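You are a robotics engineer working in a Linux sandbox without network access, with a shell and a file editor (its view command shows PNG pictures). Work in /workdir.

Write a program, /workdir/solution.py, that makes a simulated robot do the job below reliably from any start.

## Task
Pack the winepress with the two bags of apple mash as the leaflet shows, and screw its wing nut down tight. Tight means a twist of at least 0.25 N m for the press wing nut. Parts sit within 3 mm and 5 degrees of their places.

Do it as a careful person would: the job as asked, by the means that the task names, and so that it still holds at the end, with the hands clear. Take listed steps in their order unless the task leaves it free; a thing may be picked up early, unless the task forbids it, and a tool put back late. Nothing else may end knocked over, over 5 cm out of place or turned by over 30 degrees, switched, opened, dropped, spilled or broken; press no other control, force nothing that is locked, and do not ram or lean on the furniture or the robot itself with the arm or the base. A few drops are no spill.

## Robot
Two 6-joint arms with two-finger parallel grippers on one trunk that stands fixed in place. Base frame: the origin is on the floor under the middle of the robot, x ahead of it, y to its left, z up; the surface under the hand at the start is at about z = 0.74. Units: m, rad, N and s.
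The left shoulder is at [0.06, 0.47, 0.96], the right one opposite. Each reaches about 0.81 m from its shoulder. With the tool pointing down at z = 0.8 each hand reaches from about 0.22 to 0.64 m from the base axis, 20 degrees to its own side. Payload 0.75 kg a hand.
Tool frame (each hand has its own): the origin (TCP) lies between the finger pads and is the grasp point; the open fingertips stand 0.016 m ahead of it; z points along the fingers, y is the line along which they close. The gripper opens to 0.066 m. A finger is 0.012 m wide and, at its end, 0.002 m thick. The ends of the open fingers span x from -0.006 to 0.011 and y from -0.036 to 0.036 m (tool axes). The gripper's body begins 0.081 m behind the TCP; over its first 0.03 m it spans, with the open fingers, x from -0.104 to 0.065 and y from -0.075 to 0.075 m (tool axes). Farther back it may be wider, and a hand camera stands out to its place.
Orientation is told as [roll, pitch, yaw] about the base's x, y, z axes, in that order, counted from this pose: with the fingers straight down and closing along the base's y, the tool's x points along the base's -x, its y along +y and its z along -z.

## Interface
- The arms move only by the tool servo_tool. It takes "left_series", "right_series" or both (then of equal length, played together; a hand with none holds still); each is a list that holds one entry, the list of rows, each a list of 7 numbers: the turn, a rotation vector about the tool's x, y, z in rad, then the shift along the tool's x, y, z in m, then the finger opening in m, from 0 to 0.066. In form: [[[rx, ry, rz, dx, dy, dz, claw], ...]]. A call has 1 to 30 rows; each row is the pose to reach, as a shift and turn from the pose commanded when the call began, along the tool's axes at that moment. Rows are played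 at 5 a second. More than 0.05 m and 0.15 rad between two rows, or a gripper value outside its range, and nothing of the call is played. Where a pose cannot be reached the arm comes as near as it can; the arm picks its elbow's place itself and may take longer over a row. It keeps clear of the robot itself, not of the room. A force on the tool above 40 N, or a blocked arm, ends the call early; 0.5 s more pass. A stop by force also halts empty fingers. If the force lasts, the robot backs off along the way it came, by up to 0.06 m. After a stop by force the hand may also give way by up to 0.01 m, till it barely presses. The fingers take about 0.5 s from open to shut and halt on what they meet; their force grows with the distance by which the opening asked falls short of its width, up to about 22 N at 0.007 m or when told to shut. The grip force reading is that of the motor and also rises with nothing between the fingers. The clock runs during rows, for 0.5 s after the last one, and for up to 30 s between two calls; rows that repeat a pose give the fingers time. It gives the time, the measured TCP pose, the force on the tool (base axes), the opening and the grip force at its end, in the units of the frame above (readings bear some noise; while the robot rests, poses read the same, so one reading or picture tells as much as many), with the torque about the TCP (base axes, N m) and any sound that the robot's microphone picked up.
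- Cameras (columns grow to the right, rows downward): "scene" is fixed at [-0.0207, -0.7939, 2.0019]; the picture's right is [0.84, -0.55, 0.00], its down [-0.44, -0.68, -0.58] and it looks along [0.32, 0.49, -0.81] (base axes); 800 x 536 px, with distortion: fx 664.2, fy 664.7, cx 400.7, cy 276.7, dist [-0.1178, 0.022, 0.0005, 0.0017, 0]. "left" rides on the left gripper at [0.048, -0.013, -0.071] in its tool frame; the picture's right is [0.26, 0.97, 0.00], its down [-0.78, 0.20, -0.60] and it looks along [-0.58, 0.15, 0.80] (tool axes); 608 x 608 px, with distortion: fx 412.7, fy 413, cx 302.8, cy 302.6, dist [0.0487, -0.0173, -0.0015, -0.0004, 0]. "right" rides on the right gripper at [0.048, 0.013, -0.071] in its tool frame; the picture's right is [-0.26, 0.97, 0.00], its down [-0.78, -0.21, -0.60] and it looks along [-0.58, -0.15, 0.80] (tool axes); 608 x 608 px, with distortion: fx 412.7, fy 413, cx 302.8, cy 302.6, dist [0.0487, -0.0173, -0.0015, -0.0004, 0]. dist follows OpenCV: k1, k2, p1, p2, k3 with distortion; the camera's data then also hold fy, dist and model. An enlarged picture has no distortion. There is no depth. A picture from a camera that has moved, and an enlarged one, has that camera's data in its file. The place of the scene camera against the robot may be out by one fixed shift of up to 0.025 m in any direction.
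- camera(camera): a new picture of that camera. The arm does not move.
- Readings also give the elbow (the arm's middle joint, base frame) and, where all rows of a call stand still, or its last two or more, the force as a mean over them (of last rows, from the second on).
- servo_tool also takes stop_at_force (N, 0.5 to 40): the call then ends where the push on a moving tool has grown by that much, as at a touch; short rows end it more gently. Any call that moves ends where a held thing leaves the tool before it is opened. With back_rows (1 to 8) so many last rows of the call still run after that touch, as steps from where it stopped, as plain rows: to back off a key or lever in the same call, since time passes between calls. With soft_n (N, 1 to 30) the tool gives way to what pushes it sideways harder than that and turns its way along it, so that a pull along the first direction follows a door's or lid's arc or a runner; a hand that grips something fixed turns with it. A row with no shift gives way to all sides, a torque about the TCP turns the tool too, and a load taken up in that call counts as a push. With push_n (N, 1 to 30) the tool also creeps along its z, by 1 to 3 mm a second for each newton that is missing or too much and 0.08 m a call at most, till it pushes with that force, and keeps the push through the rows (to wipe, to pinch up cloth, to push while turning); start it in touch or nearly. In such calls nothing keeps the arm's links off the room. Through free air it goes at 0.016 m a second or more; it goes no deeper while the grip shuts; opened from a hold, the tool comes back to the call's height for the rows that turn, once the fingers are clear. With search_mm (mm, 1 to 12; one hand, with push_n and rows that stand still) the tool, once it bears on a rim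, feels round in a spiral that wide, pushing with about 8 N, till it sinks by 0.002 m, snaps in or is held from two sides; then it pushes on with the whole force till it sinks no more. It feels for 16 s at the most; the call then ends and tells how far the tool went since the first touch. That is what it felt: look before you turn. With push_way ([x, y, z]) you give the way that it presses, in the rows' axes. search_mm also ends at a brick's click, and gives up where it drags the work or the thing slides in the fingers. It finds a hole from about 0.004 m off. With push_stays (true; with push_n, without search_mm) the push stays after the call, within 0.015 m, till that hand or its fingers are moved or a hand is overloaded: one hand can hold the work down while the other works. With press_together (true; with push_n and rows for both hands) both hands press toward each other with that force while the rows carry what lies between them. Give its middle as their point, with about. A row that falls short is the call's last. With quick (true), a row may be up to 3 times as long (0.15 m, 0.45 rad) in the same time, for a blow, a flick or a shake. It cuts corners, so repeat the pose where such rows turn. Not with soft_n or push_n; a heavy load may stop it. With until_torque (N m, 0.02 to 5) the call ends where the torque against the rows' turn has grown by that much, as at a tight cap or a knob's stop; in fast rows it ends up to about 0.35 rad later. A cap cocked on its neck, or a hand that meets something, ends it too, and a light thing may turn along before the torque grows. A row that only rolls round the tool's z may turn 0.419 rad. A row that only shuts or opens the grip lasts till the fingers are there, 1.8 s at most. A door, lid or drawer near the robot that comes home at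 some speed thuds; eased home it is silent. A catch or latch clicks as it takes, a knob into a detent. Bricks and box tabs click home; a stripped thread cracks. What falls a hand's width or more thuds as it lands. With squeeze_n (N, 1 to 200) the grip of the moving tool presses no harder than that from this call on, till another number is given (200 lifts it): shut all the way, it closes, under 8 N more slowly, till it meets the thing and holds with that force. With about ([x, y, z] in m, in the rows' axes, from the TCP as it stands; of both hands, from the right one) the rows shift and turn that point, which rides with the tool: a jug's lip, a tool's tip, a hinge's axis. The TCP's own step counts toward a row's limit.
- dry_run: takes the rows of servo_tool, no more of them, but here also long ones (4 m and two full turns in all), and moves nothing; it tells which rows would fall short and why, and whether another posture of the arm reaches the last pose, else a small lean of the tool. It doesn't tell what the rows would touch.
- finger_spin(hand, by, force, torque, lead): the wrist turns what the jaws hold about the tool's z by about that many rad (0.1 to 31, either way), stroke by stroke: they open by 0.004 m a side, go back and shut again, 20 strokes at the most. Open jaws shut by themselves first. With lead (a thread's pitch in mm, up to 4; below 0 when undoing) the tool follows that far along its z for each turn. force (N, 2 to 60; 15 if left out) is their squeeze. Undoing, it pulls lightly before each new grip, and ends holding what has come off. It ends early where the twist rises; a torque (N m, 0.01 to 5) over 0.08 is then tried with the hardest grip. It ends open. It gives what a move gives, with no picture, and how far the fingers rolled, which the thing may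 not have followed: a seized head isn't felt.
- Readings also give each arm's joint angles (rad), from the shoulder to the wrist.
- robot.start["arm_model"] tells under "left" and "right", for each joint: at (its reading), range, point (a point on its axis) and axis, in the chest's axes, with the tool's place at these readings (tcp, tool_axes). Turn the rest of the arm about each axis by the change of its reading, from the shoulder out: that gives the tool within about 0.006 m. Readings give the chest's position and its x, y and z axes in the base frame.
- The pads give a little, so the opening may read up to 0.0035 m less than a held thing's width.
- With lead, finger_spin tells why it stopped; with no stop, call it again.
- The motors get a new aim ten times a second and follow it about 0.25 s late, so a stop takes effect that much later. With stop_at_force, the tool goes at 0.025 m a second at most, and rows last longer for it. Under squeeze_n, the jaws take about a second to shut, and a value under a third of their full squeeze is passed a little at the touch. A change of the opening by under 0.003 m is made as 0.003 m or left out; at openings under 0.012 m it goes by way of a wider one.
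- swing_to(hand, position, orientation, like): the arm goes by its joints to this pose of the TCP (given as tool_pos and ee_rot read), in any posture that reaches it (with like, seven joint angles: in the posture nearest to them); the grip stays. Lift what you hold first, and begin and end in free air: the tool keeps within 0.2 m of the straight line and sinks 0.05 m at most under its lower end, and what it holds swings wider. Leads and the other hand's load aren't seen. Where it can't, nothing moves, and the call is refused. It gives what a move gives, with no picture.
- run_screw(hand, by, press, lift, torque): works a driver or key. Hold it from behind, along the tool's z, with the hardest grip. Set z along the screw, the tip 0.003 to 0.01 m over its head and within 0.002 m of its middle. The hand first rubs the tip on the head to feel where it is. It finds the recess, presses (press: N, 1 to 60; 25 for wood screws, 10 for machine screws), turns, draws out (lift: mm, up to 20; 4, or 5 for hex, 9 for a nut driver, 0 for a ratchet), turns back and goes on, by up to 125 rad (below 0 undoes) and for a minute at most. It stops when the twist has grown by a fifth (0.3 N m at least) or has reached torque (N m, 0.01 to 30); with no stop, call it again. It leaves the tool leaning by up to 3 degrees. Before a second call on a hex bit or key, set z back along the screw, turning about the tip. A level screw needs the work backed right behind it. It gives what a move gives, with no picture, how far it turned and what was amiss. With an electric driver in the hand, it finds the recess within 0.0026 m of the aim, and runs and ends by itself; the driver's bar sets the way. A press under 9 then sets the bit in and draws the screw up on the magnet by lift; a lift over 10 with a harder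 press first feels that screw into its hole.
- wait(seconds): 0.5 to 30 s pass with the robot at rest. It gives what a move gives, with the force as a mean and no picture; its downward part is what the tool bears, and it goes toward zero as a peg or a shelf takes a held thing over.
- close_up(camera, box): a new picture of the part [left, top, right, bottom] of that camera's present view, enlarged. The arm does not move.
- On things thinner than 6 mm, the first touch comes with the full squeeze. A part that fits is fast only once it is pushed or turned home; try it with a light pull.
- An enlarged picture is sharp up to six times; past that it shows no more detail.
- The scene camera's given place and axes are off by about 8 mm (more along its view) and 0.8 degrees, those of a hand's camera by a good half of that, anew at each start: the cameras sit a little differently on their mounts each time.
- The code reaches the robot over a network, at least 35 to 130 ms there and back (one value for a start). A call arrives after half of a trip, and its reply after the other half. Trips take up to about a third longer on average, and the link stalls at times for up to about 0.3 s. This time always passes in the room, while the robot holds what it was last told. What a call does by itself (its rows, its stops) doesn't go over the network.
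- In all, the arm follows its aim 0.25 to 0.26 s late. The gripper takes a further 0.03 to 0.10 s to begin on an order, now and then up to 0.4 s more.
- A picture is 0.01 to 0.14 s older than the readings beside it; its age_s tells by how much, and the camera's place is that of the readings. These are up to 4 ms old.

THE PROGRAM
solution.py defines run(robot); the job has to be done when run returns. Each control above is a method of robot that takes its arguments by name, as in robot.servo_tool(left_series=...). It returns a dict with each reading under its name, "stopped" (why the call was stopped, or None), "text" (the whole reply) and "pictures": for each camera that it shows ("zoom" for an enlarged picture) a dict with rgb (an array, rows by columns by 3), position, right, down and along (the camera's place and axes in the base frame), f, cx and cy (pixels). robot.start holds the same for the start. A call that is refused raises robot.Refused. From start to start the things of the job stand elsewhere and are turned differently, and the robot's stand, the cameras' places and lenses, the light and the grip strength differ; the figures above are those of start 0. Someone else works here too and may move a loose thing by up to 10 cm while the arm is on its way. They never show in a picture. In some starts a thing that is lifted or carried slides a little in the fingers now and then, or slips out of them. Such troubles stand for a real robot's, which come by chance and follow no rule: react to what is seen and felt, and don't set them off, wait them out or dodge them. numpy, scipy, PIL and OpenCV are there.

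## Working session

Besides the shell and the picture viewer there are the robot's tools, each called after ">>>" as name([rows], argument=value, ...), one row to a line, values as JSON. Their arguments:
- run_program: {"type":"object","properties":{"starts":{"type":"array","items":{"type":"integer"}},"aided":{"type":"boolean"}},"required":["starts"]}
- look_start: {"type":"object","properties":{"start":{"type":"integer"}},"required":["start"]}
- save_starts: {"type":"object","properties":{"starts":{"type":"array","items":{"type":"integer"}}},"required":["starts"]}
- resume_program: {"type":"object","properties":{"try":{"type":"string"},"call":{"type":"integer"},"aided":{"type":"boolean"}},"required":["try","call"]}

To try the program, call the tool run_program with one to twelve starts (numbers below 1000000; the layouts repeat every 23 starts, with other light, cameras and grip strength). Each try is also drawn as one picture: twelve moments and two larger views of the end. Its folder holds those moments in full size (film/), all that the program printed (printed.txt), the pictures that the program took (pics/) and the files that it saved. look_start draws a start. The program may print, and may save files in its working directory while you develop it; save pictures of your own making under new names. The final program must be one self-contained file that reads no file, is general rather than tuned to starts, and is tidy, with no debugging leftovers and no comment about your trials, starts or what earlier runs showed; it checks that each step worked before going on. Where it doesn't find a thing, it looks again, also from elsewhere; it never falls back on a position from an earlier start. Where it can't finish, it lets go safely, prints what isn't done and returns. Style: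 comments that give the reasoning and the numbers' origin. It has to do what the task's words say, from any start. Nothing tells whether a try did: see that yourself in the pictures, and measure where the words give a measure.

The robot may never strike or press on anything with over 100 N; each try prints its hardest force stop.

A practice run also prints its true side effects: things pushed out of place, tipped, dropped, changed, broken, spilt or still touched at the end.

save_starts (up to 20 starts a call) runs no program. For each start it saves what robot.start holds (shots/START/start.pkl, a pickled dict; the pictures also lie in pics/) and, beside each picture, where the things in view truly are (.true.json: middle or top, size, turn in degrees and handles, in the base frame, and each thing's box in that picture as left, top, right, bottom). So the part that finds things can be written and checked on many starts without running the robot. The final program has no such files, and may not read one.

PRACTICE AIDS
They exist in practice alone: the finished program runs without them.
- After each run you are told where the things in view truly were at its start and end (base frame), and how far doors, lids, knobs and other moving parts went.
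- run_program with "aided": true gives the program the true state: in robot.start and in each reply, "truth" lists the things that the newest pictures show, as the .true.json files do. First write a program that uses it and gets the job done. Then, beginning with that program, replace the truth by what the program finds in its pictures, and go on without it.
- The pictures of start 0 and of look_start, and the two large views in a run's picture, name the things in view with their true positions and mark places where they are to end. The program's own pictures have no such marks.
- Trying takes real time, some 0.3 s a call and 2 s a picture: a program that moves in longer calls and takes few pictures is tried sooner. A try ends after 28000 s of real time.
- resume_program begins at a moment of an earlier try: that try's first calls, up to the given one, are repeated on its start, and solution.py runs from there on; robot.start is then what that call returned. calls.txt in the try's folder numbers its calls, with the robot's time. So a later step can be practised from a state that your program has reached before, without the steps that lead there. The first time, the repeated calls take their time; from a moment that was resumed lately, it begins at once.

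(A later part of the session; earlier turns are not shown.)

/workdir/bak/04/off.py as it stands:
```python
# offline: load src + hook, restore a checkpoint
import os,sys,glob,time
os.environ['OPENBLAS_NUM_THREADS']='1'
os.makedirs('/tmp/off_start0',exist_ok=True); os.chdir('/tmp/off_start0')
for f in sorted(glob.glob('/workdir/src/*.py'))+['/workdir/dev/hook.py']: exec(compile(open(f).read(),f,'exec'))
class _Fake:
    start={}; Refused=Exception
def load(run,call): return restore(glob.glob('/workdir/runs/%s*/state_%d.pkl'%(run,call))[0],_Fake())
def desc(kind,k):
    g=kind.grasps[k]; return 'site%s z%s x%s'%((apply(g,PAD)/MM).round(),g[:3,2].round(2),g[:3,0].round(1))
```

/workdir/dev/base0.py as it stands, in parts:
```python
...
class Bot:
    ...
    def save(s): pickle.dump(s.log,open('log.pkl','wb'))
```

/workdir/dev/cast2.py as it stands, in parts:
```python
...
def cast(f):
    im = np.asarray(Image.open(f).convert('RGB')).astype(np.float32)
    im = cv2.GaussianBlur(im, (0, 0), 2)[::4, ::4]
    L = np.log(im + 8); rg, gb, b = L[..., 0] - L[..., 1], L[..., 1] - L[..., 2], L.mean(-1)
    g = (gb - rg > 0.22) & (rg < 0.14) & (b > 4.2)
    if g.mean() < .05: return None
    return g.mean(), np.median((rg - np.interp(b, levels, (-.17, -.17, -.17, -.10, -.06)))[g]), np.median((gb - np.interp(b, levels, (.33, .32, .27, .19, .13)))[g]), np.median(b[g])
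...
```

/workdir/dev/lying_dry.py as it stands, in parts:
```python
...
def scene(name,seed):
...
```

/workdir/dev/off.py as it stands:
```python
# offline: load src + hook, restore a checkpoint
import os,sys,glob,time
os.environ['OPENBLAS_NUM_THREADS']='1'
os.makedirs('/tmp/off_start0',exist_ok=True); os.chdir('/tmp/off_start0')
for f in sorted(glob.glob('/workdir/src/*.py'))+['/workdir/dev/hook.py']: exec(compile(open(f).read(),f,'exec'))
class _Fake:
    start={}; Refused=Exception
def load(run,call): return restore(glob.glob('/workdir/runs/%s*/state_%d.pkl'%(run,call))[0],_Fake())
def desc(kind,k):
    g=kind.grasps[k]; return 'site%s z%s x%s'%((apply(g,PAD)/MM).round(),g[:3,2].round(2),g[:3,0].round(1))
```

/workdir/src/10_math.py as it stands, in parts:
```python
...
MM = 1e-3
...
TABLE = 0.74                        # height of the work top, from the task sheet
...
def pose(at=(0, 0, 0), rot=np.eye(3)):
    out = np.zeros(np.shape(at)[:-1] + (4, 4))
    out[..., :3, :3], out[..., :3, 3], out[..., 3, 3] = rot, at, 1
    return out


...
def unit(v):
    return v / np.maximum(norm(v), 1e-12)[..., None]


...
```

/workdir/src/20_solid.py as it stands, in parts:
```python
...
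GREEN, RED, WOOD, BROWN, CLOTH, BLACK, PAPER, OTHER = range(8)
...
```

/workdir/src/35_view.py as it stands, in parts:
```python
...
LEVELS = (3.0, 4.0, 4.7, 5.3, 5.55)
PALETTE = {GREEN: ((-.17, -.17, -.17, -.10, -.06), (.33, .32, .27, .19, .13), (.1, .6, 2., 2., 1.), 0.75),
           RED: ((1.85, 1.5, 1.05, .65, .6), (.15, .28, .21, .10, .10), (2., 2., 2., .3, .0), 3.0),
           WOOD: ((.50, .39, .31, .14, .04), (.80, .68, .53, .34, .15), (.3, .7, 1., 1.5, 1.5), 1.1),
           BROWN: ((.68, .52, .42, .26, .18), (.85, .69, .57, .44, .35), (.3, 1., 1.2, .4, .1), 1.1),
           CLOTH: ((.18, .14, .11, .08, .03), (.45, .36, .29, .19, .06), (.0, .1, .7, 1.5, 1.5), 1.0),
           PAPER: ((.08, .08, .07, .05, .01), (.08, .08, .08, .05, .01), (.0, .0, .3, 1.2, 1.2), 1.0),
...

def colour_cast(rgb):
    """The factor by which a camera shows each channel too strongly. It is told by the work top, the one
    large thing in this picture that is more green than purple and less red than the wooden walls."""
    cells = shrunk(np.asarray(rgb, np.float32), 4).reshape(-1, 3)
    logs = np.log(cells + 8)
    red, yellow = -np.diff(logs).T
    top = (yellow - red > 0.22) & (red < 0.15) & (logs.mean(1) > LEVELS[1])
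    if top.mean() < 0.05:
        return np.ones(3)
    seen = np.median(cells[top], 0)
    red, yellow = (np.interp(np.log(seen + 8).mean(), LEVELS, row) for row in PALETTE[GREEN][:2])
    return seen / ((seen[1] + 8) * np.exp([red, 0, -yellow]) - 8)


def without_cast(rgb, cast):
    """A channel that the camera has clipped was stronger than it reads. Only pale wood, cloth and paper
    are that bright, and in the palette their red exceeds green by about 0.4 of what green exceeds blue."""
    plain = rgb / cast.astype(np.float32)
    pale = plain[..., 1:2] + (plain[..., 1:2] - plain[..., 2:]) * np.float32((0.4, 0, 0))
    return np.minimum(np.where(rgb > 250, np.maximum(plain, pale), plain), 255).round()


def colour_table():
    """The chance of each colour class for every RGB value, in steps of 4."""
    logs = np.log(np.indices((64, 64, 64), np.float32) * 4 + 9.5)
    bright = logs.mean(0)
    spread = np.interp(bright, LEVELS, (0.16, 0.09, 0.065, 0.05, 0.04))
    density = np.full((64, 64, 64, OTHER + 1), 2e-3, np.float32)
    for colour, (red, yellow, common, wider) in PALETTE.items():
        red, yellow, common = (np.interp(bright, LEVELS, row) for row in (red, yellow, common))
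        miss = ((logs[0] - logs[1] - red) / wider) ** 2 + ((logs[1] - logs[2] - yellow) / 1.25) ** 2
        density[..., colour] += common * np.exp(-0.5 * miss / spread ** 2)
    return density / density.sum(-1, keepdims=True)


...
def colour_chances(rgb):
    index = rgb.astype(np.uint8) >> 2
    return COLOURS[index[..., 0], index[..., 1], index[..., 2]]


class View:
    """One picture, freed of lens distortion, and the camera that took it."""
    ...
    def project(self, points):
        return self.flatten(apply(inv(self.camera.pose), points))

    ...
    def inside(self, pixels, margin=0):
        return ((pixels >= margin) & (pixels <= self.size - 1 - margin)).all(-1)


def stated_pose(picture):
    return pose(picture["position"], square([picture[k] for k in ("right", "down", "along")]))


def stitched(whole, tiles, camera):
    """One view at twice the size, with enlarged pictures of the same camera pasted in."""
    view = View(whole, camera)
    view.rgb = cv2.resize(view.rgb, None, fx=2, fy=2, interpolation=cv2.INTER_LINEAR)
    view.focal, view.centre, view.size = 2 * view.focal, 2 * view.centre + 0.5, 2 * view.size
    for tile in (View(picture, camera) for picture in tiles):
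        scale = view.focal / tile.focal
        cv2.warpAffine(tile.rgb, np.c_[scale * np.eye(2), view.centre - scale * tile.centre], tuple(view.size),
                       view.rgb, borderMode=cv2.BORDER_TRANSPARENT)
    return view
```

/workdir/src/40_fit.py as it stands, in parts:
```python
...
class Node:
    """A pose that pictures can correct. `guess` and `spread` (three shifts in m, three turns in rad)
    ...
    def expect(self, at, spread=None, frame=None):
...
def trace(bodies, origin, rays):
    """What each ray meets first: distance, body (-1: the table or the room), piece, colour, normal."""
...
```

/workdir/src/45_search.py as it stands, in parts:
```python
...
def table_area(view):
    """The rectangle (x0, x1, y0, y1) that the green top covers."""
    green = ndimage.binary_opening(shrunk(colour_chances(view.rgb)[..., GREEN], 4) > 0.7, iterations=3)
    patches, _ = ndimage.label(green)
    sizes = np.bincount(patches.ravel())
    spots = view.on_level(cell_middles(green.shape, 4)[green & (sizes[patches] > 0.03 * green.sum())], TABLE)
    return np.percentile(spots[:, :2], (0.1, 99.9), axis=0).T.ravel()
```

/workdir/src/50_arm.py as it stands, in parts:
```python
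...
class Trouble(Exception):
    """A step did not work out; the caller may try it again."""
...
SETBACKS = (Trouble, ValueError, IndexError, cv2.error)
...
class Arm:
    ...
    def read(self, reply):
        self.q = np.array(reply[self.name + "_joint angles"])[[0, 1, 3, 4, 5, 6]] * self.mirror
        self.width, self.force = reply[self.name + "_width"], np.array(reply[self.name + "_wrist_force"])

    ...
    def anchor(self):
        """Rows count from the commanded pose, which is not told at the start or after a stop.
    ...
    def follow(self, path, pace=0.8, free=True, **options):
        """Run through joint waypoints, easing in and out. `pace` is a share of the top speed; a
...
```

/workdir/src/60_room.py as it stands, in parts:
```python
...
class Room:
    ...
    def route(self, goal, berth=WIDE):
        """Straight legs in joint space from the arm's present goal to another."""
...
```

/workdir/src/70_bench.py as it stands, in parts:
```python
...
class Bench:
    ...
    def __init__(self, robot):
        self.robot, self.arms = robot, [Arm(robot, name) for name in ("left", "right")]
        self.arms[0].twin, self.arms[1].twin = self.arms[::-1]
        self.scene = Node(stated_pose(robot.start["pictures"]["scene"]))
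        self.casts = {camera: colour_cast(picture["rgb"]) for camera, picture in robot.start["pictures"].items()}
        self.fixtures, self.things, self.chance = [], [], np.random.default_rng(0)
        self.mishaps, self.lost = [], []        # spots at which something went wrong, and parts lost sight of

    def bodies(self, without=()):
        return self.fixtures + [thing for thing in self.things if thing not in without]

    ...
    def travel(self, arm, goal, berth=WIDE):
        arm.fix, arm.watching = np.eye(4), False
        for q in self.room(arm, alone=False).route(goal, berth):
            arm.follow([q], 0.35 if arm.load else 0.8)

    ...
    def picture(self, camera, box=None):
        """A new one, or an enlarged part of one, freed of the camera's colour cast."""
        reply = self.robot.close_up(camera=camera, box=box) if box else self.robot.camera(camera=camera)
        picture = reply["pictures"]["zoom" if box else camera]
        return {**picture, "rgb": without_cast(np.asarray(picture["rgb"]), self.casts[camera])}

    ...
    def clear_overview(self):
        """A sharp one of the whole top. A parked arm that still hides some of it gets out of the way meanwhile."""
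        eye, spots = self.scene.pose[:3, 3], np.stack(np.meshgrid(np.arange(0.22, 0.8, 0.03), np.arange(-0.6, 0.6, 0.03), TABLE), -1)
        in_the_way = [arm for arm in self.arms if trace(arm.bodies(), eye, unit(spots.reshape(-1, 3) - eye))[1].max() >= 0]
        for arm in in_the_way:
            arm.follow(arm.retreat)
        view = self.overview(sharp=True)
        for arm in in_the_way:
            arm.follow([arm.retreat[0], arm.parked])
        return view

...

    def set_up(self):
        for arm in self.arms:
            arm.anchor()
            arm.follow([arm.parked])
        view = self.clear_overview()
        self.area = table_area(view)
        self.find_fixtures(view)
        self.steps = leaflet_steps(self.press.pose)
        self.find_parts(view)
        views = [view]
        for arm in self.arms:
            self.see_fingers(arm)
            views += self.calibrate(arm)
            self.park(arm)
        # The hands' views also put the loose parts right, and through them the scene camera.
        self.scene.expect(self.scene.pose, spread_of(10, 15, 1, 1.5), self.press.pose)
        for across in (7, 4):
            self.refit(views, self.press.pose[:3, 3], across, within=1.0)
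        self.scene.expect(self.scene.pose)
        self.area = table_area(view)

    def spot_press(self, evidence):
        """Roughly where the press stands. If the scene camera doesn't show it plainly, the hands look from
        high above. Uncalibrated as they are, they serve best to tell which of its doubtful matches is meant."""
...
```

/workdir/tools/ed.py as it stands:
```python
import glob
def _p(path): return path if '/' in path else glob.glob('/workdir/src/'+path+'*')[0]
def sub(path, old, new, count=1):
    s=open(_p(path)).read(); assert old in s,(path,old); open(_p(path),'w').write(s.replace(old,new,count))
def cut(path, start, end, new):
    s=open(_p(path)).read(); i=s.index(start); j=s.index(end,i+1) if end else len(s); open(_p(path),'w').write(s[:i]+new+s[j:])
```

```bash
cd /workdir && python3 - <<'EOF'
import sys; sys.path.insert(0,'/workdir/tools')
from ed import *
sub('70', '''    def set_up(self):
        for arm in self.arms:
            arm.anchor()
            arm.follow([arm.parked])
        view = self.clear_overview()
''', '''    def set_up(self):
        """Park the arms and take stock, beginning anew if any of it fails. At the start the hands
        are high over everything, so they need no route."""
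        for _ in range(3):
            try:
                for arm in self.arms:
                    arm.anchor()
                    if self.fixtures:
                        self.travel(arm, arm.parked, 0.06)
                    else:
                        arm.follow([arm.parked])
                return self.take_stock()
            except SETBACKS as trouble:
                print(f"Trying again: {trouble}.")
        raise Trouble("the things on the work top can't be made out")

    def take_stock(self):
        self.fixtures, self.things = [], []
        self.scene.expect(stated_pose(self.robot.start["pictures"]["scene"]))
        for arm in self.arms:
            arm.errors, arm.sightings = np.zeros(18), []
        view = self.clear_overview()
''')
EOF
sed -n 1,200p src/60_room.py | grep -n "def route" -A32; python3 -c "
print([n for n in range(1000,1140) if n%23<20])" | cut -c1-700
```

```text
111:    def route(self, goal, berth=WIDE):
112-        """Straight legs in joint space from the arm's present goal to another."""
113-        arm, ends, chance = self.arm, np.array([self.arm.goal, goal]), np.random.default_rng(0)
114-        load = (arm.grip, arm.load.shape) if arm.load else (None, None)
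115-        opening, end_tools = arm.width if arm.load else arm.opening, arm.tool(ends)
116-        end_gaps = self.clearance(ends, opening, *load, fine=False, far=berth)
117-        end_gaps = np.minimum(end_gaps - MM, 0.6 * end_gaps)
118-
119-        def clear(q):
120-            # Near either end the gap need only grow from what it is there. Elsewhere empty
121-            # fingers stay above the tallest loose part, wherever that may have been put.
122-            tools = arm.tool(q)
123-            away = norm(tools[:, None, :3, 3] - end_tools[:, :3, 3]) + 0.06 * norm(norm(tools[:, None, :3, :3] - end_tools[:, :3, :3]))
124-            floor = np.minimum((end_tools[:, 2, 3] - 0.004 + 0.3 * away).min(1), TABLE + 0.12)
125-            good = tools[:, 2, 3] > (TABLE if arm.load else floor)
126-            need = np.minimum((end_gaps + 0.12 * away).min(1), berth)
127-            for part in np.array_split(np.flatnonzero(good), good.sum() // 64 + 1) if good.any() else ():
128-                good[part] = self.clearance(q[part], opening, *load, fine=False, far=berth + 2 * MM) >= need[part]
129-            return good
130-
131-        def cheapest_way(nodes, tries):
132-            """(cost, path) through the nodes. A leg is checked only once the best way uses it,
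133-            and a snag on it also counts against the legs near it."""
134-            @lru_cache(None)
135-            def snag(a, b):
136-                for spacing in (0.15, 0.025):
137-                    leg = between(nodes[[a, b]], spacing)
138-                    hits = leg[~clear(leg)]
139-                    if len(hits):
140-                        return hits[len(hits) // 2]
141-
142-            nodes = np.vstack([ends, nodes[clear(nodes)]])
143-            plain = self.leg_costs(nodes)
[1000, 1001, 1002, 1003, 1004, 1005, 1006, 1007, 1008, 1012, 1013, 1014, 1015, 1016, 1017, 1018, 1019, 1020, 1021, 1022, 1023, 1024, 1025, 1026, 1027, 1028, 1029, 1030, 1031, 1035, 1036, 1037, 1038, 1039, 1040, 1041, 1042, 1043, 1044, 1045, 1046, 1047, 1048, 1049, 1050, 1051, 1052, 1053, 1054, 1058, 1059, 1060, 1061, 1062, 1063, 1064, 1065, 1066, 1067, 1068, 1069, 1070, 1071, 1072, 1073, 1074, 1075, 1076, 1077, 1081, 1082, 1083, 1084, 1085, 1086, 1087, 1088, 1089, 1090, 1091, 1092, 1093, 1094, 1095, 1096, 1097, 1098, 1099, 1100, 1104, 1105, 1106, 1107, 1108, 1109, 1110, 1111, 1112, 1113, 1114, 1115, 1116, 1117, 1118, 1119, 1120, 1121, 1122, 1123, 1127, 1128, 1129, 1130, 1131, 1132, 1133, 113
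```

>>> save_starts(starts=[1012,1013,1014,1015,1016,1017,1018,1019,1020,1021,1022,1023,1024,1025,1026,1027,1028,1029,1030,1031])

```text
shots/1012: start.pkl, pics/000_scene.true.json, pics/000_right.true.json, pics/000_left.true.json
shots/1013: start.pkl, pics/000_scene.true.json, pics/000_right.true.json, pics/000_left.true.json
shots/1014: start.pkl, pics/000_scene.true.json, pics/000_right.true.json, pics/000_left.true.json
shots/1015: start.pkl, pics/000_scene.true.json, pics/000_right.true.json, pics/000_left.true.json
shots/1016: start.pkl, pics/000_scene.true.json, pics/000_right.true.json, pics/000_left.true.json
shots/1017: start.pkl, pics/000_scene.true.json, pics/000_right.true.json, pics/000_left.true.json
shots/1018: start.pkl, pics/000_scene.true.json, pics/000_right.true.json, pics/000_left.true.json
shots/1019: start.pkl, pics/000_scene.true.json, pics/000_right.true.json, pics/000_left.true.json
shots/1020: start.pkl, pics/000_scene.true.json, pics/000_right.true.json, pics/000_left.true.json
shots/1021: start.pkl, pics/000_scene.true.json, pics/000_right.true.json, pics/000_left.true.json
shots/1022: start.pkl, pics/000_scene.true.json, pics/000_right.true.json, pics/000_left.true.json
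shots/1023: start.pkl, pics/000_scene.true.json, pics/000_right.true.json, pics/000_left.true.json
shots/1024: start.pkl, pics/000_scene.true.json, pics/000_right.true.json, pics/000_left.true.json
shots/1025: start.pkl, pics/000_scene.true.json, pics/000_right.true.json, pics/000_left.true.json
shots/1026: start.pkl, pics/000_scene.true.json, pics/000_right.true.json, pics/000_left.true.json
shots/1027: start.pkl, pics/000_scene.true.json, pics/000_right.true.json, pics/000_left.true.json
shots/1028: start.pkl, pics/000_scene.true.json, pics/000_right.true.json, pics/000_left.true.json
shots/1029: start.pkl, pics/000_scene.true.json, pics/000_right.true.json, pics/000_left.true.json
shots/1030: start.pkl, pics/000_scene.true.json, pics/000_right.true.json, pics/000_left.true.json
shots/1031: start.pkl, pics/000_scene.true.json, pics/000_right.true.json, pics/000_left.true.json
```

>>> save_starts(starts=[1035,1036,1037,1038,1039,1040,1041,1042,1043,1044,1045,1046,1047,1048,1049,1050,1051,1052,1053,1054])

```text
shots/1035: start.pkl, pics/000_scene.true.json, pics/000_right.true.json, pics/000_left.true.json
shots/1036: start.pkl, pics/000_scene.true.json, pics/000_right.true.json, pics/000_left.true.json
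shots/1037: start.pkl, pics/000_scene.true.json, pics/000_right.true.json, pics/000_left.true.json
shots/1038: start.pkl, pics/000_scene.true.json, pics/000_right.true.json, pics/000_left.true.json
shots/1039: start.pkl, pics/000_scene.true.json, pics/000_right.true.json, pics/000_left.true.json
shots/1040: start.pkl, pics/000_scene.true.json, pics/000_right.true.json, pics/000_left.true.json
shots/1041: start.pkl, pics/000_scene.true.json, pics/000_right.true.json, pics/000_left.true.json
shots/1042: start.pkl, pics/000_scene.true.json, pics/000_right.true.json, pics/000_left.true.json
shots/1043: start.pkl, pics/000_scene.true.json, pics/000_right.true.json, pics/000_left.true.json
shots/1044: start.pkl, pics/000_scene.true.json, pics/000_right.true.json, pics/000_left.true.json
shots/1045: start.pkl, pics/000_scene.true.json, pics/000_right.true.json, pics/000_left.true.json
shots/1046: start.pkl, pics/000_scene.true.json, pics/000_right.true.json, pics/000_left.true.json
shots/1047: start.pkl, pics/000_scene.true.json, pics/000_right.true.json, pics/000_left.true.json
shots/1048: start.pkl, pics/000_scene.true.json, pics/000_right.true.json, pics/000_left.true.json
shots/1049: start.pkl, pics/000_scene.true.json, pics/000_right.true.json, pics/000_left.true.json
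shots/1050: start.pkl, pics/000_scene.true.json, pics/000_right.true.json, pics/000_left.true.json
shots/1051: start.pkl, pics/000_scene.true.json, pics/000_right.true.json, pics/000_left.true.json
shots/1052: start.pkl, pics/000_scene.true.json, pics/000_right.true.json, pics/000_left.true.json
shots/1053: start.pkl, pics/000_scene.true.json, pics/000_right.true.json, pics/000_left.true.json
shots/1054: start.pkl, pics/000_scene.true.json, pics/000_right.true.json, pics/000_left.true.json
```

>>> save_starts(starts=[1058,1059,1060,1061,1062,1063,1064,1065,1066,1067,1068,1069,1070,1071,1072,1073,1074,1075,1076,1077])

```text
shots/1058: start.pkl, pics/000_scene.true.json, pics/000_right.true.json, pics/000_left.true.json
shots/1059: start.pkl, pics/000_scene.true.json, pics/000_right.true.json, pics/000_left.true.json
shots/1060: start.pkl, pics/000_scene.true.json, pics/000_right.true.json, pics/000_left.true.json
shots/1061: start.pkl, pics/000_scene.true.json, pics/000_right.true.json, pics/000_left.true.json
shots/1062: start.pkl, pics/000_scene.true.json, pics/000_right.true.json, pics/000_left.true.json
shots/1063: start.pkl, pics/000_scene.true.json, pics/000_right.true.json, pics/000_left.true.json
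shots/1064: start.pkl, pics/000_scene.true.json, pics/000_right.true.json, pics/000_left.true.json
shots/1065: start.pkl, pics/000_scene.true.json, pics/000_right.true.json, pics/000_left.true.json
shots/1066: start.pkl, pics/000_scene.true.json, pics/000_right.true.json, pics/000_left.true.json
shots/1067: start.pkl, pics/000_scene.true.json, pics/000_right.true.json, pics/000_left.true.json
shots/1068: start.pkl, pics/000_scene.true.json, pics/000_right.true.json, pics/000_left.true.json
shots/1069: start.pkl, pics/000_scene.true.json, pics/000_right.true.json, pics/000_left.true.json
shots/1070: start.pkl, pics/000_scene.true.json, pics/000_right.true.json, pics/000_left.true.json
shots/1071: start.pkl, pics/000_scene.true.json, pics/000_right.true.json, pics/000_left.true.json
shots/1072: start.pkl, pics/000_scene.true.json, pics/000_right.true.json, pics/000_left.true.json
shots/1073: start.pkl, pics/000_scene.true.json, pics/000_right.true.json, pics/000_left.true.json
shots/1074: start.pkl, pics/000_scene.true.json, pics/000_right.true.json, pics/000_left.true.json
shots/1075: start.pkl, pics/000_scene.true.json, pics/000_right.true.json, pics/000_left.true.json
shots/1076: start.pkl, pics/000_scene.true.json, pics/000_right.true.json, pics/000_left.true.json
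shots/1077: start.pkl, pics/000_scene.true.json, pics/000_right.true.json, pics/000_left.true.json
```

>>> save_starts(starts=[1081,1082,1083,1084,1085,1086,1087,1088,1089,1090,1091,1092,1093,1094,1095,1096,1097,1098,1099,1100])

```text
shots/1081: start.pkl, pics/000_scene.true.json, pics/000_right.true.json, pics/000_left.true.json
shots/1082: start.pkl, pics/000_scene.true.json, pics/000_right.true.json, pics/000_left.true.json
shots/1083: start.pkl, pics/000_scene.true.json, pics/000_right.true.json, pics/000_left.true.json
shots/1084: start.pkl, pics/000_scene.true.json, pics/000_right.true.json, pics/000_left.true.json
shots/1085: start.pkl, pics/000_scene.true.json, pics/000_right.true.json, pics/000_left.true.json
shots/1086: start.pkl, pics/000_scene.true.json, pics/000_right.true.json, pics/000_left.true.json
shots/1087: start.pkl, pics/000_scene.true.json, pics/000_right.true.json, pics/000_left.true.json
shots/1088: start.pkl, pics/000_scene.true.json, pics/000_right.true.json, pics/000_left.true.json
shots/1089: start.pkl, pics/000_scene.true.json, pics/000_right.true.json, pics/000_left.true.json
shots/1090: start.pkl, pics/000_scene.true.json, pics/000_right.true.json, pics/000_left.true.json
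shots/1091: start.pkl, pics/000_scene.true.json, pics/000_right.true.json, pics/000_left.true.json
shots/1092: start.pkl, pics/000_scene.true.json, pics/000_right.true.json, pics/000_left.true.json
shots/1093: start.pkl, pics/000_scene.true.json, pics/000_right.true.json, pics/000_left.true.json
shots/1094: start.pkl, pics/000_scene.true.json, pics/000_right.true.json, pics/000_left.true.json
shots/1095: start.pkl, pics/000_scene.true.json, pics/000_right.true.json, pics/000_left.true.json
shots/1096: start.pkl, pics/000_scene.true.json, pics/000_right.true.json, pics/000_left.true.json
shots/1097: start.pkl, pics/000_scene.true.json, pics/000_right.true.json, pics/000_left.true.json
shots/1098: start.pkl, pics/000_scene.true.json, pics/000_right.true.json, pics/000_left.true.json
shots/1099: start.pkl, pics/000_scene.true.json, pics/000_right.true.json, pics/000_left.true.json
shots/1100: start.pkl, pics/000_scene.true.json, pics/000_right.true.json, pics/000_left.true.json
```

>>> save_starts(starts=[1104,1105,1106,1107,1108,1109,1110,1111,1112,1113,1114,1115,1116,1117,1118,1119,1120,1121,1122,1123])

```text
shots/1104: start.pkl, pics/000_scene.true.json, pics/000_right.true.json, pics/000_left.true.json
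shots/1105: start.pkl, pics/000_scene.true.json, pics/000_right.true.json, pics/000_left.true.json
shots/1106: start.pkl, pics/000_scene.true.json, pics/000_right.true.json, pics/000_left.true.json
shots/1107: start.pkl, pics/000_scene.true.json, pics/000_right.true.json, pics/000_left.true.json
shots/1108: start.pkl, pics/000_scene.true.json, pics/000_right.true.json, pics/000_left.true.json
shots/1109: start.pkl, pics/000_scene.true.json, pics/000_right.true.json, pics/000_left.true.json
shots/1110: start.pkl, pics/000_scene.true.json, pics/000_right.true.json, pics/000_left.true.json
shots/1111: start.pkl, pics/000_scene.true.json, pics/000_right.true.json, pics/000_left.true.json
shots/1112: start.pkl, pics/000_scene.true.json, pics/000_right.true.json, pics/000_left.true.json
shots/1113: start.pkl, pics/000_scene.true.json, pics/000_right.true.json, pics/000_left.true.json
shots/1114: start.pkl, pics/000_scene.true.json, pics/000_right.true.json, pics/000_left.true.json
shots/1115: start.pkl, pics/000_scene.true.json, pics/000_right.true.json, pics/000_left.true.json
shots/1116: start.pkl, pics/000_scene.true.json, pics/000_right.true.json, pics/000_left.true.json
shots/1117: start.pkl, pics/000_scene.true.json, pics/000_right.true.json, pics/000_left.true.json
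shots/1118: start.pkl, pics/000_scene.true.json, pics/000_right.true.json, pics/000_left.true.json
shots/1119: start.pkl, pics/000_scene.true.json, pics/000_right.true.json, pics/000_left.true.json
shots/1120: start.pkl, pics/000_scene.true.json, pics/000_right.true.json, pics/000_left.true.json
shots/1121: start.pkl, pics/000_scene.true.json, pics/000_right.true.json, pics/000_left.true.json
shots/1122: start.pkl, pics/000_scene.true.json, pics/000_right.true.json, pics/000_left.true.json
shots/1123: start.pkl, pics/000_scene.true.json, pics/000_right.true.json, pics/000_left.true.json
```

```bash
cd /workdir && cat > dev/cast5.py <<'EOF'
exec(open('/workdir/dev/off.py').read())
from PIL import Image
rows = []
for d in sorted(glob.glob('/workdir/shots/1???')):
    for cam in ('scene', 'left', 'right'):
        im = np.asarray(Image.open(d + '/pics/000_%s.png' % cam).convert('RGB')); cast = colour_cast(im)
        b = without_cast(im, cast).astype(np.float32); c = colour_chances(cv2.GaussianBlur(b, (0, 0), .7))[..., GREEN]
        top = ndimage.binary_erosion(ndimage.binary_closing(c > .5, iterations=3), iterations=6)
        g = im[..., 1].astype(np.float32); hp = g - cv2.GaussianBlur(g, (0, 0), 2)
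        gs = cv2.GaussianBlur(g, (0, 0), .7); g3 = cv2.GaussianBlur(g, (0, 0), 3)
        mag = lambda x: np.hypot(cv2.Sobel(x, -1, 1, 0), cv2.Sobel(x, -1, 0, 1))
        rows.append((d[-4:], cam, top.mean(), c[top].mean(), *np.log(cast[::2]), np.median(g[top]), hp[top].std(), np.percentile(mag(gs), 99.5) / np.percentile(mag(g3), 99.5), (im.min(-1) > 250).mean()))
A = np.array([r[2:] for r in rows]); names = 'share green castR castB bright grain sharp clipped'.split()
print(names); print(np.percentile(A, (0, 2, 50, 98, 100), axis=0).round(2))
for k, n in enumerate(names):
    o = np.argsort(A[:, k]); print(n, *['%s%s:%.2f' % (rows[i][0], rows[i][1][0], A[i, k]) for i in [*o[:3], *o[-3:]]])
EOF
python3 dev/cast5.py
```

```text
['share', 'green', 'castR', 'castB', 'bright', 'grain', 'sharp', 'clipped']
[[  0.09   0.86  -0.11  -0.17  97.     0.97   1.94   0.  ]
 [  0.19   0.97  -0.09  -0.14 116.98   1.05   2.04   0.  ]
 [  0.3    0.99  -0.01  -0.05 161.     1.81   2.69   0.  ]
 [  0.47   0.99   0.07   0.04 207.02   3.16   3.39   0.09]
 [  0.5    0.99   0.09   0.07 228.     4.53   3.52   0.13]]
share 1076s:0.09 1030s:0.12 1121s:0.13 1047l:0.49 1085l:0.49 1070l:0.50
green 1121s:0.86 1120s:0.96 1026s:0.96 1018r:0.99 1081r:0.99 1100r:0.99
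castR 1089r:-0.11 1030r:-0.11 1036r:-0.10 1114s:0.08 1071r:0.09 1106r:0.09
castB 1025l:-0.17 1014l:-0.17 1031l:-0.15 1092l:0.06 1062r:0.06 1073l:0.07
bright 1019l:97.00 1045l:110.00 1085l:112.00 1114s:210.00 1089s:217.00 1121s:228.00
grain 1023l:0.97 1123l:0.99 1095l:1.00 1112s:3.44 1090r:3.48 1030s:4.53
sharp 1116l:1.94 1020l:1.96 1095l:1.98 1084s:3.45 1021l:3.47 1024s:3.52
clipped 1123l:0.00 1012l:0.00 1012r:0.00 1046r:0.11 1023r:0.12 1121s:0.13
```

```bash
cd /workdir && cat > dev/cast6.py <<'EOF'
exec(open('/workdir/dev/off.py').read())
from PIL import Image
pal = np.array([(60, 160, 60), (220, 0, 0), (230, 190, 110), (140, 80, 20), (255, 240, 220), (0, 0, 0), (200, 200, 255), (255, 0, 255)], np.uint8)
tiles = []
for s, cam in [(a[:-1], dict(s='scene', l='left', r='right')[a[-1]]) for a in sys.argv[1:]]:
    im = np.asarray(Image.open('/workdir/shots/%s/pics/000_%s.png' % (s, cam)).convert('RGB')); b = without_cast(im, colour_cast(im)).astype(np.uint8)
    tiles.append(np.vstack([cv2.resize(x, (400, 280), interpolation=cv2.INTER_AREA) for x in (im, pal[colour_chances(cv2.GaussianBlur(b.astype(np.float32), (0, 0), .7)).argmax(-1)])]))
Image.fromarray(np.hstack(tiles)).save('/tmp/bal.png')
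EOF
python3 dev/cast6.py 1121s 1076s 1030s 1019l
```

```text
(no output)
```

View /tmp/bal.png

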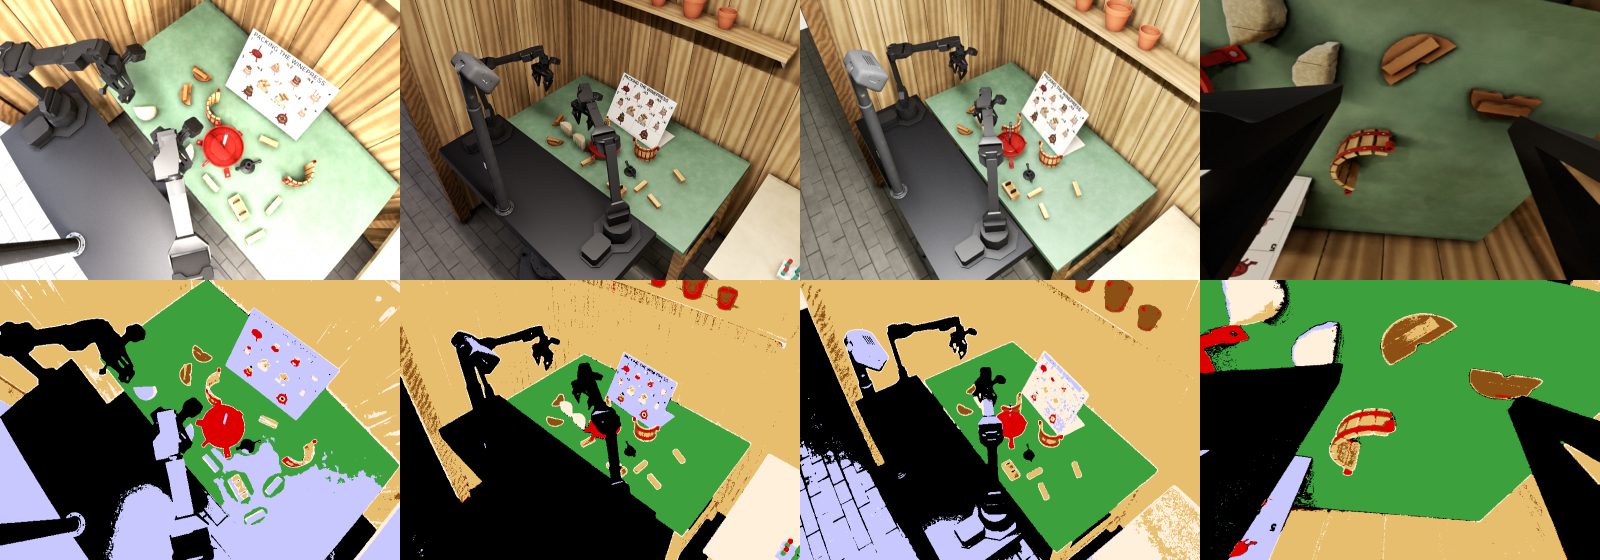

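```bash
cd /workdir && grep -h "area" runs/04[3-6]*/log.txt | grep survey | sed 's/.*area \[//; s/\].*//' | python3 -c "
import sys,numpy as np
A=np.array([l.split() for l in sys.stdin],float); print(len(A)); print(np.percentile(A,(0,10,50,90,100),axis=0).round(2))"
cat > dev/cast7.py <<'EOF'
exec(open('/workdir/dev/off.py').read())
from PIL import Image
import json
for s in ('1121', '1089', '1114', '1120', '1026'):
    st = pickle.load(open('/workdir/shots/%s/start.pkl' % s, 'rb')); p = st['pictures']['scene']; cast = colour_cast(p['rgb'])
    v = View({**p, 'rgb': without_cast(np.asarray(p['rgb']), cast)}, Node(stated_pose(p)))
    px = v.project(np.stack(np.meshgrid(np.arange(.32, .8, .005), np.arange(-.65, .5, .005), TABLE), -1).reshape(-1, 3)); px = px[v.inside(px)].round().astype(int)
    L = np.log(v.rgb[px[:, 1], px[:, 0]] + 8); red, yel = -np.diff(L).T; b = L.mean(1); m0 = (red < -0.003) & (yel > 0.005)
    print(s, np.log(cast).round(2), 'area', table_area(v), ' | '.join('%.2f: %d %.3f %.3f' % (lo, m.sum(), np.median(red[m]), np.median(yel[m])) for lo in (5.2, 5.3, 5.4, 5.45, 5.5, 5.53) for m in [m0 & (b > lo) & (b < lo + .04)] if m.sum() > 20))
    tr = json.load(open('/workdir/shots/%s/pics/000_scene.true.json' % s)); tr = tr if isinstance(tr, list) else next(x for x in tr.values() if isinstance(x, list))
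    raw = np.asarray(p['rgb'])
    for t in tr:
        if 'block' in t['name'] or 'bag' in t['name']:
            bx = next(x for k, x in t.items() if 'box' in k); u, w = int((bx[0] + bx[2]) / 2), int((bx[1] + bx[3]) / 2); print('   ', t['name'][-5:], raw[w, u], end='')
    print()
EOF
python3 dev/cast7.py
```

```text
47
[[ 0.19  0.93 -0.85  0.49]
 [ 0.21  0.94 -0.83  0.53]
 [ 0.26  1.   -0.77  0.57]
 [ 0.3   1.03 -0.69  0.65]
 [ 0.35  1.09 -0.65  0.7 ]]
1121 [-0.   0.  -0.1] area [ 0.37  1.04 -0.73  0.57] 5.20: 862 -0.178 0.155 | 5.30: 1250 -0.160 0.128 | 5.40: 1015 -0.155 0.102 | 5.45: 1421 -0.145 0.091 | 5.50: 1419 -0.094 0.044 | 5.53: 777 -0.072 0.017
    h bag [255 255 255]    block [252 252 249]    block [252 252 213]    h bag [174 170 153]    block [255 255 255]    block [255 255 242]
1089 [-0.03  0.    0.01] area [ 0.29  1.02 -0.81  0.54] 5.20: 1127 -0.168 0.199 | 5.30: 1306 -0.130 0.165 | 5.40: 1508 -0.098 0.130 | 5.45: 136 -0.084 0.118 | 5.50: 27 -0.008 0.028
    h bag [252 249 216]    block [255 242 187]    block [255 255 212]    h bag [255 255 249]    block [255 255 231]    block [253 240 175]
1114 [ 0.08  0.   -0.06] area [ 0.24  0.99 -0.8   0.56] 5.20: 616 -0.107 0.187 | 5.30: 2575 -0.102 0.144 | 5.40: 432 -0.091 0.103 | 5.45: 21 -0.029 0.034 | 5.50: 38 -0.009 0.012
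    h bag [255 247 212]    block [255 246 193]    block [254 250 208]    h bag [122 103  75]    block [252 249 207]    block [253 217 145]
1120 [-0.01  0.    0.  ] area [ 0.27  1.   -0.65  0.69] 5.20: 1414 -0.102 0.199 | 5.30: 2910 -0.079 0.142 | 5.40: 445 -0.059 0.099
    h bag [252 242 211]    block [250 241 199]    block [251 253 222]    h bag [255 255 227]    block [251 252 218]    block [255 238 185]
1026 [-0.    0.   -0.09] area [ 0.22  0.95 -0.76  0.58] 5.20: 681 -0.122 0.167 | 5.30: 1721 -0.097 0.133 | 5.40: 1024 -0.082 0.090 | 5.45: 102 -0.072 0.079
    h bag [237 221 180]    block [254 247 184]    block [255 244 181]    h bag [255 243 200]    block [255 236 174]    block [254 248 185]
```

```bash
cd /workdir && python3 - <<'EOF'
import sys; sys.path.insert(0,'/workdir/tools')
from ed import *
cut('35', 'def colour_cast(rgb):', 'def colour_table():', '')
sub('35', "(-.17, -.17, -.17, -.10, -.06), (.33, .32, .27, .19, .13)", "(-.17, -.17, -.17, -.10, -.04), (.33, .32, .27, .19, .05)")
sub('35', '''def stitched(whole, tiles, camera):''', '''def work_spots(spacing):
    """A grid on the table's level, as far as the hands work."""
    return np.stack(np.meshgrid(np.arange(0.22, 0.8, spacing), np.arange(-0.6, 0.6, spacing), TABLE), -1).reshape(-1, 3)


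def colour_cast(picture):
    """The factors by which a camera shows its channels too strongly, told by the colour of the work top.
    Asking for more green than purple leaves out the robot, the press and the leaflet."""
    view = View(picture, Node(stated_pose(picture)))
    pixels = view.project(work_spots(5 * MM))
    u, v = pixels[view.inside(pixels)].astype(int).T
    logs = np.log(view.rgb[v, u] + 8)
    red, yellow = -np.diff(logs).T
    usual_red, usual_yellow = (np.interp(logs.mean(1), LEVELS, row) for row in PALETTE[GREEN][:2])
    misses = np.c_[red - usual_red, 0 * red, usual_yellow - yellow][(yellow - red > 0.18) & (logs.mean(1) > LEVELS[1])]
    return np.exp(np.median(misses, 0) if len(misses) > 100 else np.zeros(3)).astype(np.float32)


def without_cast(rgb, cast):
    """A channel that the camera has clipped was stronger than it reads. Only pale wood, cloth and paper
    are that bright, and in the palette their red exceeds green by about 0.4 of what green exceeds blue."""
    plain = (rgb + np.float32(8)) / cast - 8
    pale = plain[..., 1:2] + (plain[..., 1:2] - plain[..., 2:]) * np.float32((0.4, 0, 0))
    return np.where(rgb > 250, np.maximum(plain, pale), plain).clip(0, 255).round()


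def stitched(whole, tiles, camera):''')
sub('70', '''colour_cast(picture["rgb"])''', '''colour_cast(picture)''')
sub('70', '''        eye, spots = self.scene.pose[:3, 3], np.stack(np.meshgrid(np.arange(0.22, 0.8, 0.03), np.arange(-0.6, 0.6, 0.03), TABLE), -1)
        in_the_way = [arm for arm in self.arms if trace(arm.bodies(), eye, unit(spots.reshape(-1, 3) - eye))[1].max() >= 0]
''', '''        eye = self.scene.pose[:3, 3]
        in_the_way = [arm for arm in self.arms if trace(arm.bodies(), eye, unit(work_spots(0.03) - eye))[1].max() >= 0]
''')
EOF
sed -i "s/im = np.asarray(Image.open(d + '\/pics\/000_%s.png' % cam).convert('RGB')); cast = colour_cast(im)/p = pickle.load(open(d + '\/start.pkl', 'rb'))['pictures'][cam]; im = np.asarray(p['rgb']); cast = colour_cast(p)/" dev/cast5.py
sed -i "s/colour_cast(im)/colour_cast(pickle.load(open('\/workdir\/shots\/%s\/start.pkl' % s, 'rb'))['pictures'][cam])/" dev/cast6.py
sed -i "s/colour_cast(p\['rgb'\])/colour_cast(p)/" dev/cast7.py
python3 dev/cast5.py | head -10; python3 dev/cast7.py | grep area; python3 dev/cast6.py 1121s 1089s 1114s 1046r
```

```text
['share', 'green', 'castR', 'castB', 'bright', 'grain', 'sharp', 'clipped']
[[  0.09   0.92  -0.1   -0.16  97.     0.97   1.94   0.  ]
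 [  0.19   0.98  -0.09  -0.13 116.98   1.06   2.04   0.  ]
 [  0.3    0.99  -0.    -0.04 161.     1.84   2.69   0.  ]
 [  0.47   0.99   0.07   0.04 207.02   3.01   3.39   0.09]
 [  0.5    0.99   0.09   0.06 231.     4.51   3.52   0.13]]
share 1076s:0.09 1030s:0.12 1121s:0.13 1016l:0.49 1085l:0.49 1070l:0.50
green 1071r:0.92 1121s:0.95 1043s:0.95 1018r:0.99 1081r:0.99 1038r:0.99
castR 1036r:-0.10 1030r:-0.10 1061r:-0.09 1042l:0.08 1106r:0.09 1071r:0.09
castB 1014l:-0.16 1025l:-0.16 1031l:-0.14 1029r:0.05 1062r:0.06 1073l:0.06
1121 [-0.06  0.   -0.05] area [ 0.37  1.04 -0.72  0.57] 5.20: 829 -0.118 0.204 | 5.30: 1284 -0.101 0.177 | 5.40: 973 -0.097 0.150 | 5.45: 1415 -0.085 0.142 | 5.50: 1396 -0.042 0.097 | 5.53: 1071 -0.016 0.064
1089 [-0.07  0.    0.01] area [ 0.29  1.02 -0.81  0.54] 5.20: 1283 -0.132 0.198 | 5.30: 1182 -0.096 0.166 | 5.40: 1545 -0.064 0.131 | 5.45: 369 -0.050 0.117
1114 [ 0.08  0.   -0.06] area [ 0.24  0.99 -0.8   0.56] 5.20: 630 -0.105 0.183 | 5.30: 2443 -0.098 0.140 | 5.40: 461 -0.088 0.099 | 5.45: 25 -0.029 0.032 | 5.50: 27 -0.010 0.011
1120 [0.   0.   0.02] area [ 0.27  1.   -0.65  0.69] 5.20: 1441 -0.109 0.216 | 5.30: 2979 -0.087 0.158 | 5.40: 154 -0.069 0.115
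1026 [-0.    0.   -0.06] area [ 0.22  0.95 -0.76  0.58] 5.20: 736 -0.119 0.188 | 5.30: 1553 -0.095 0.152 | 5.40: 893 -0.081 0.112 | 5.45: 40 -0.076 0.101
```

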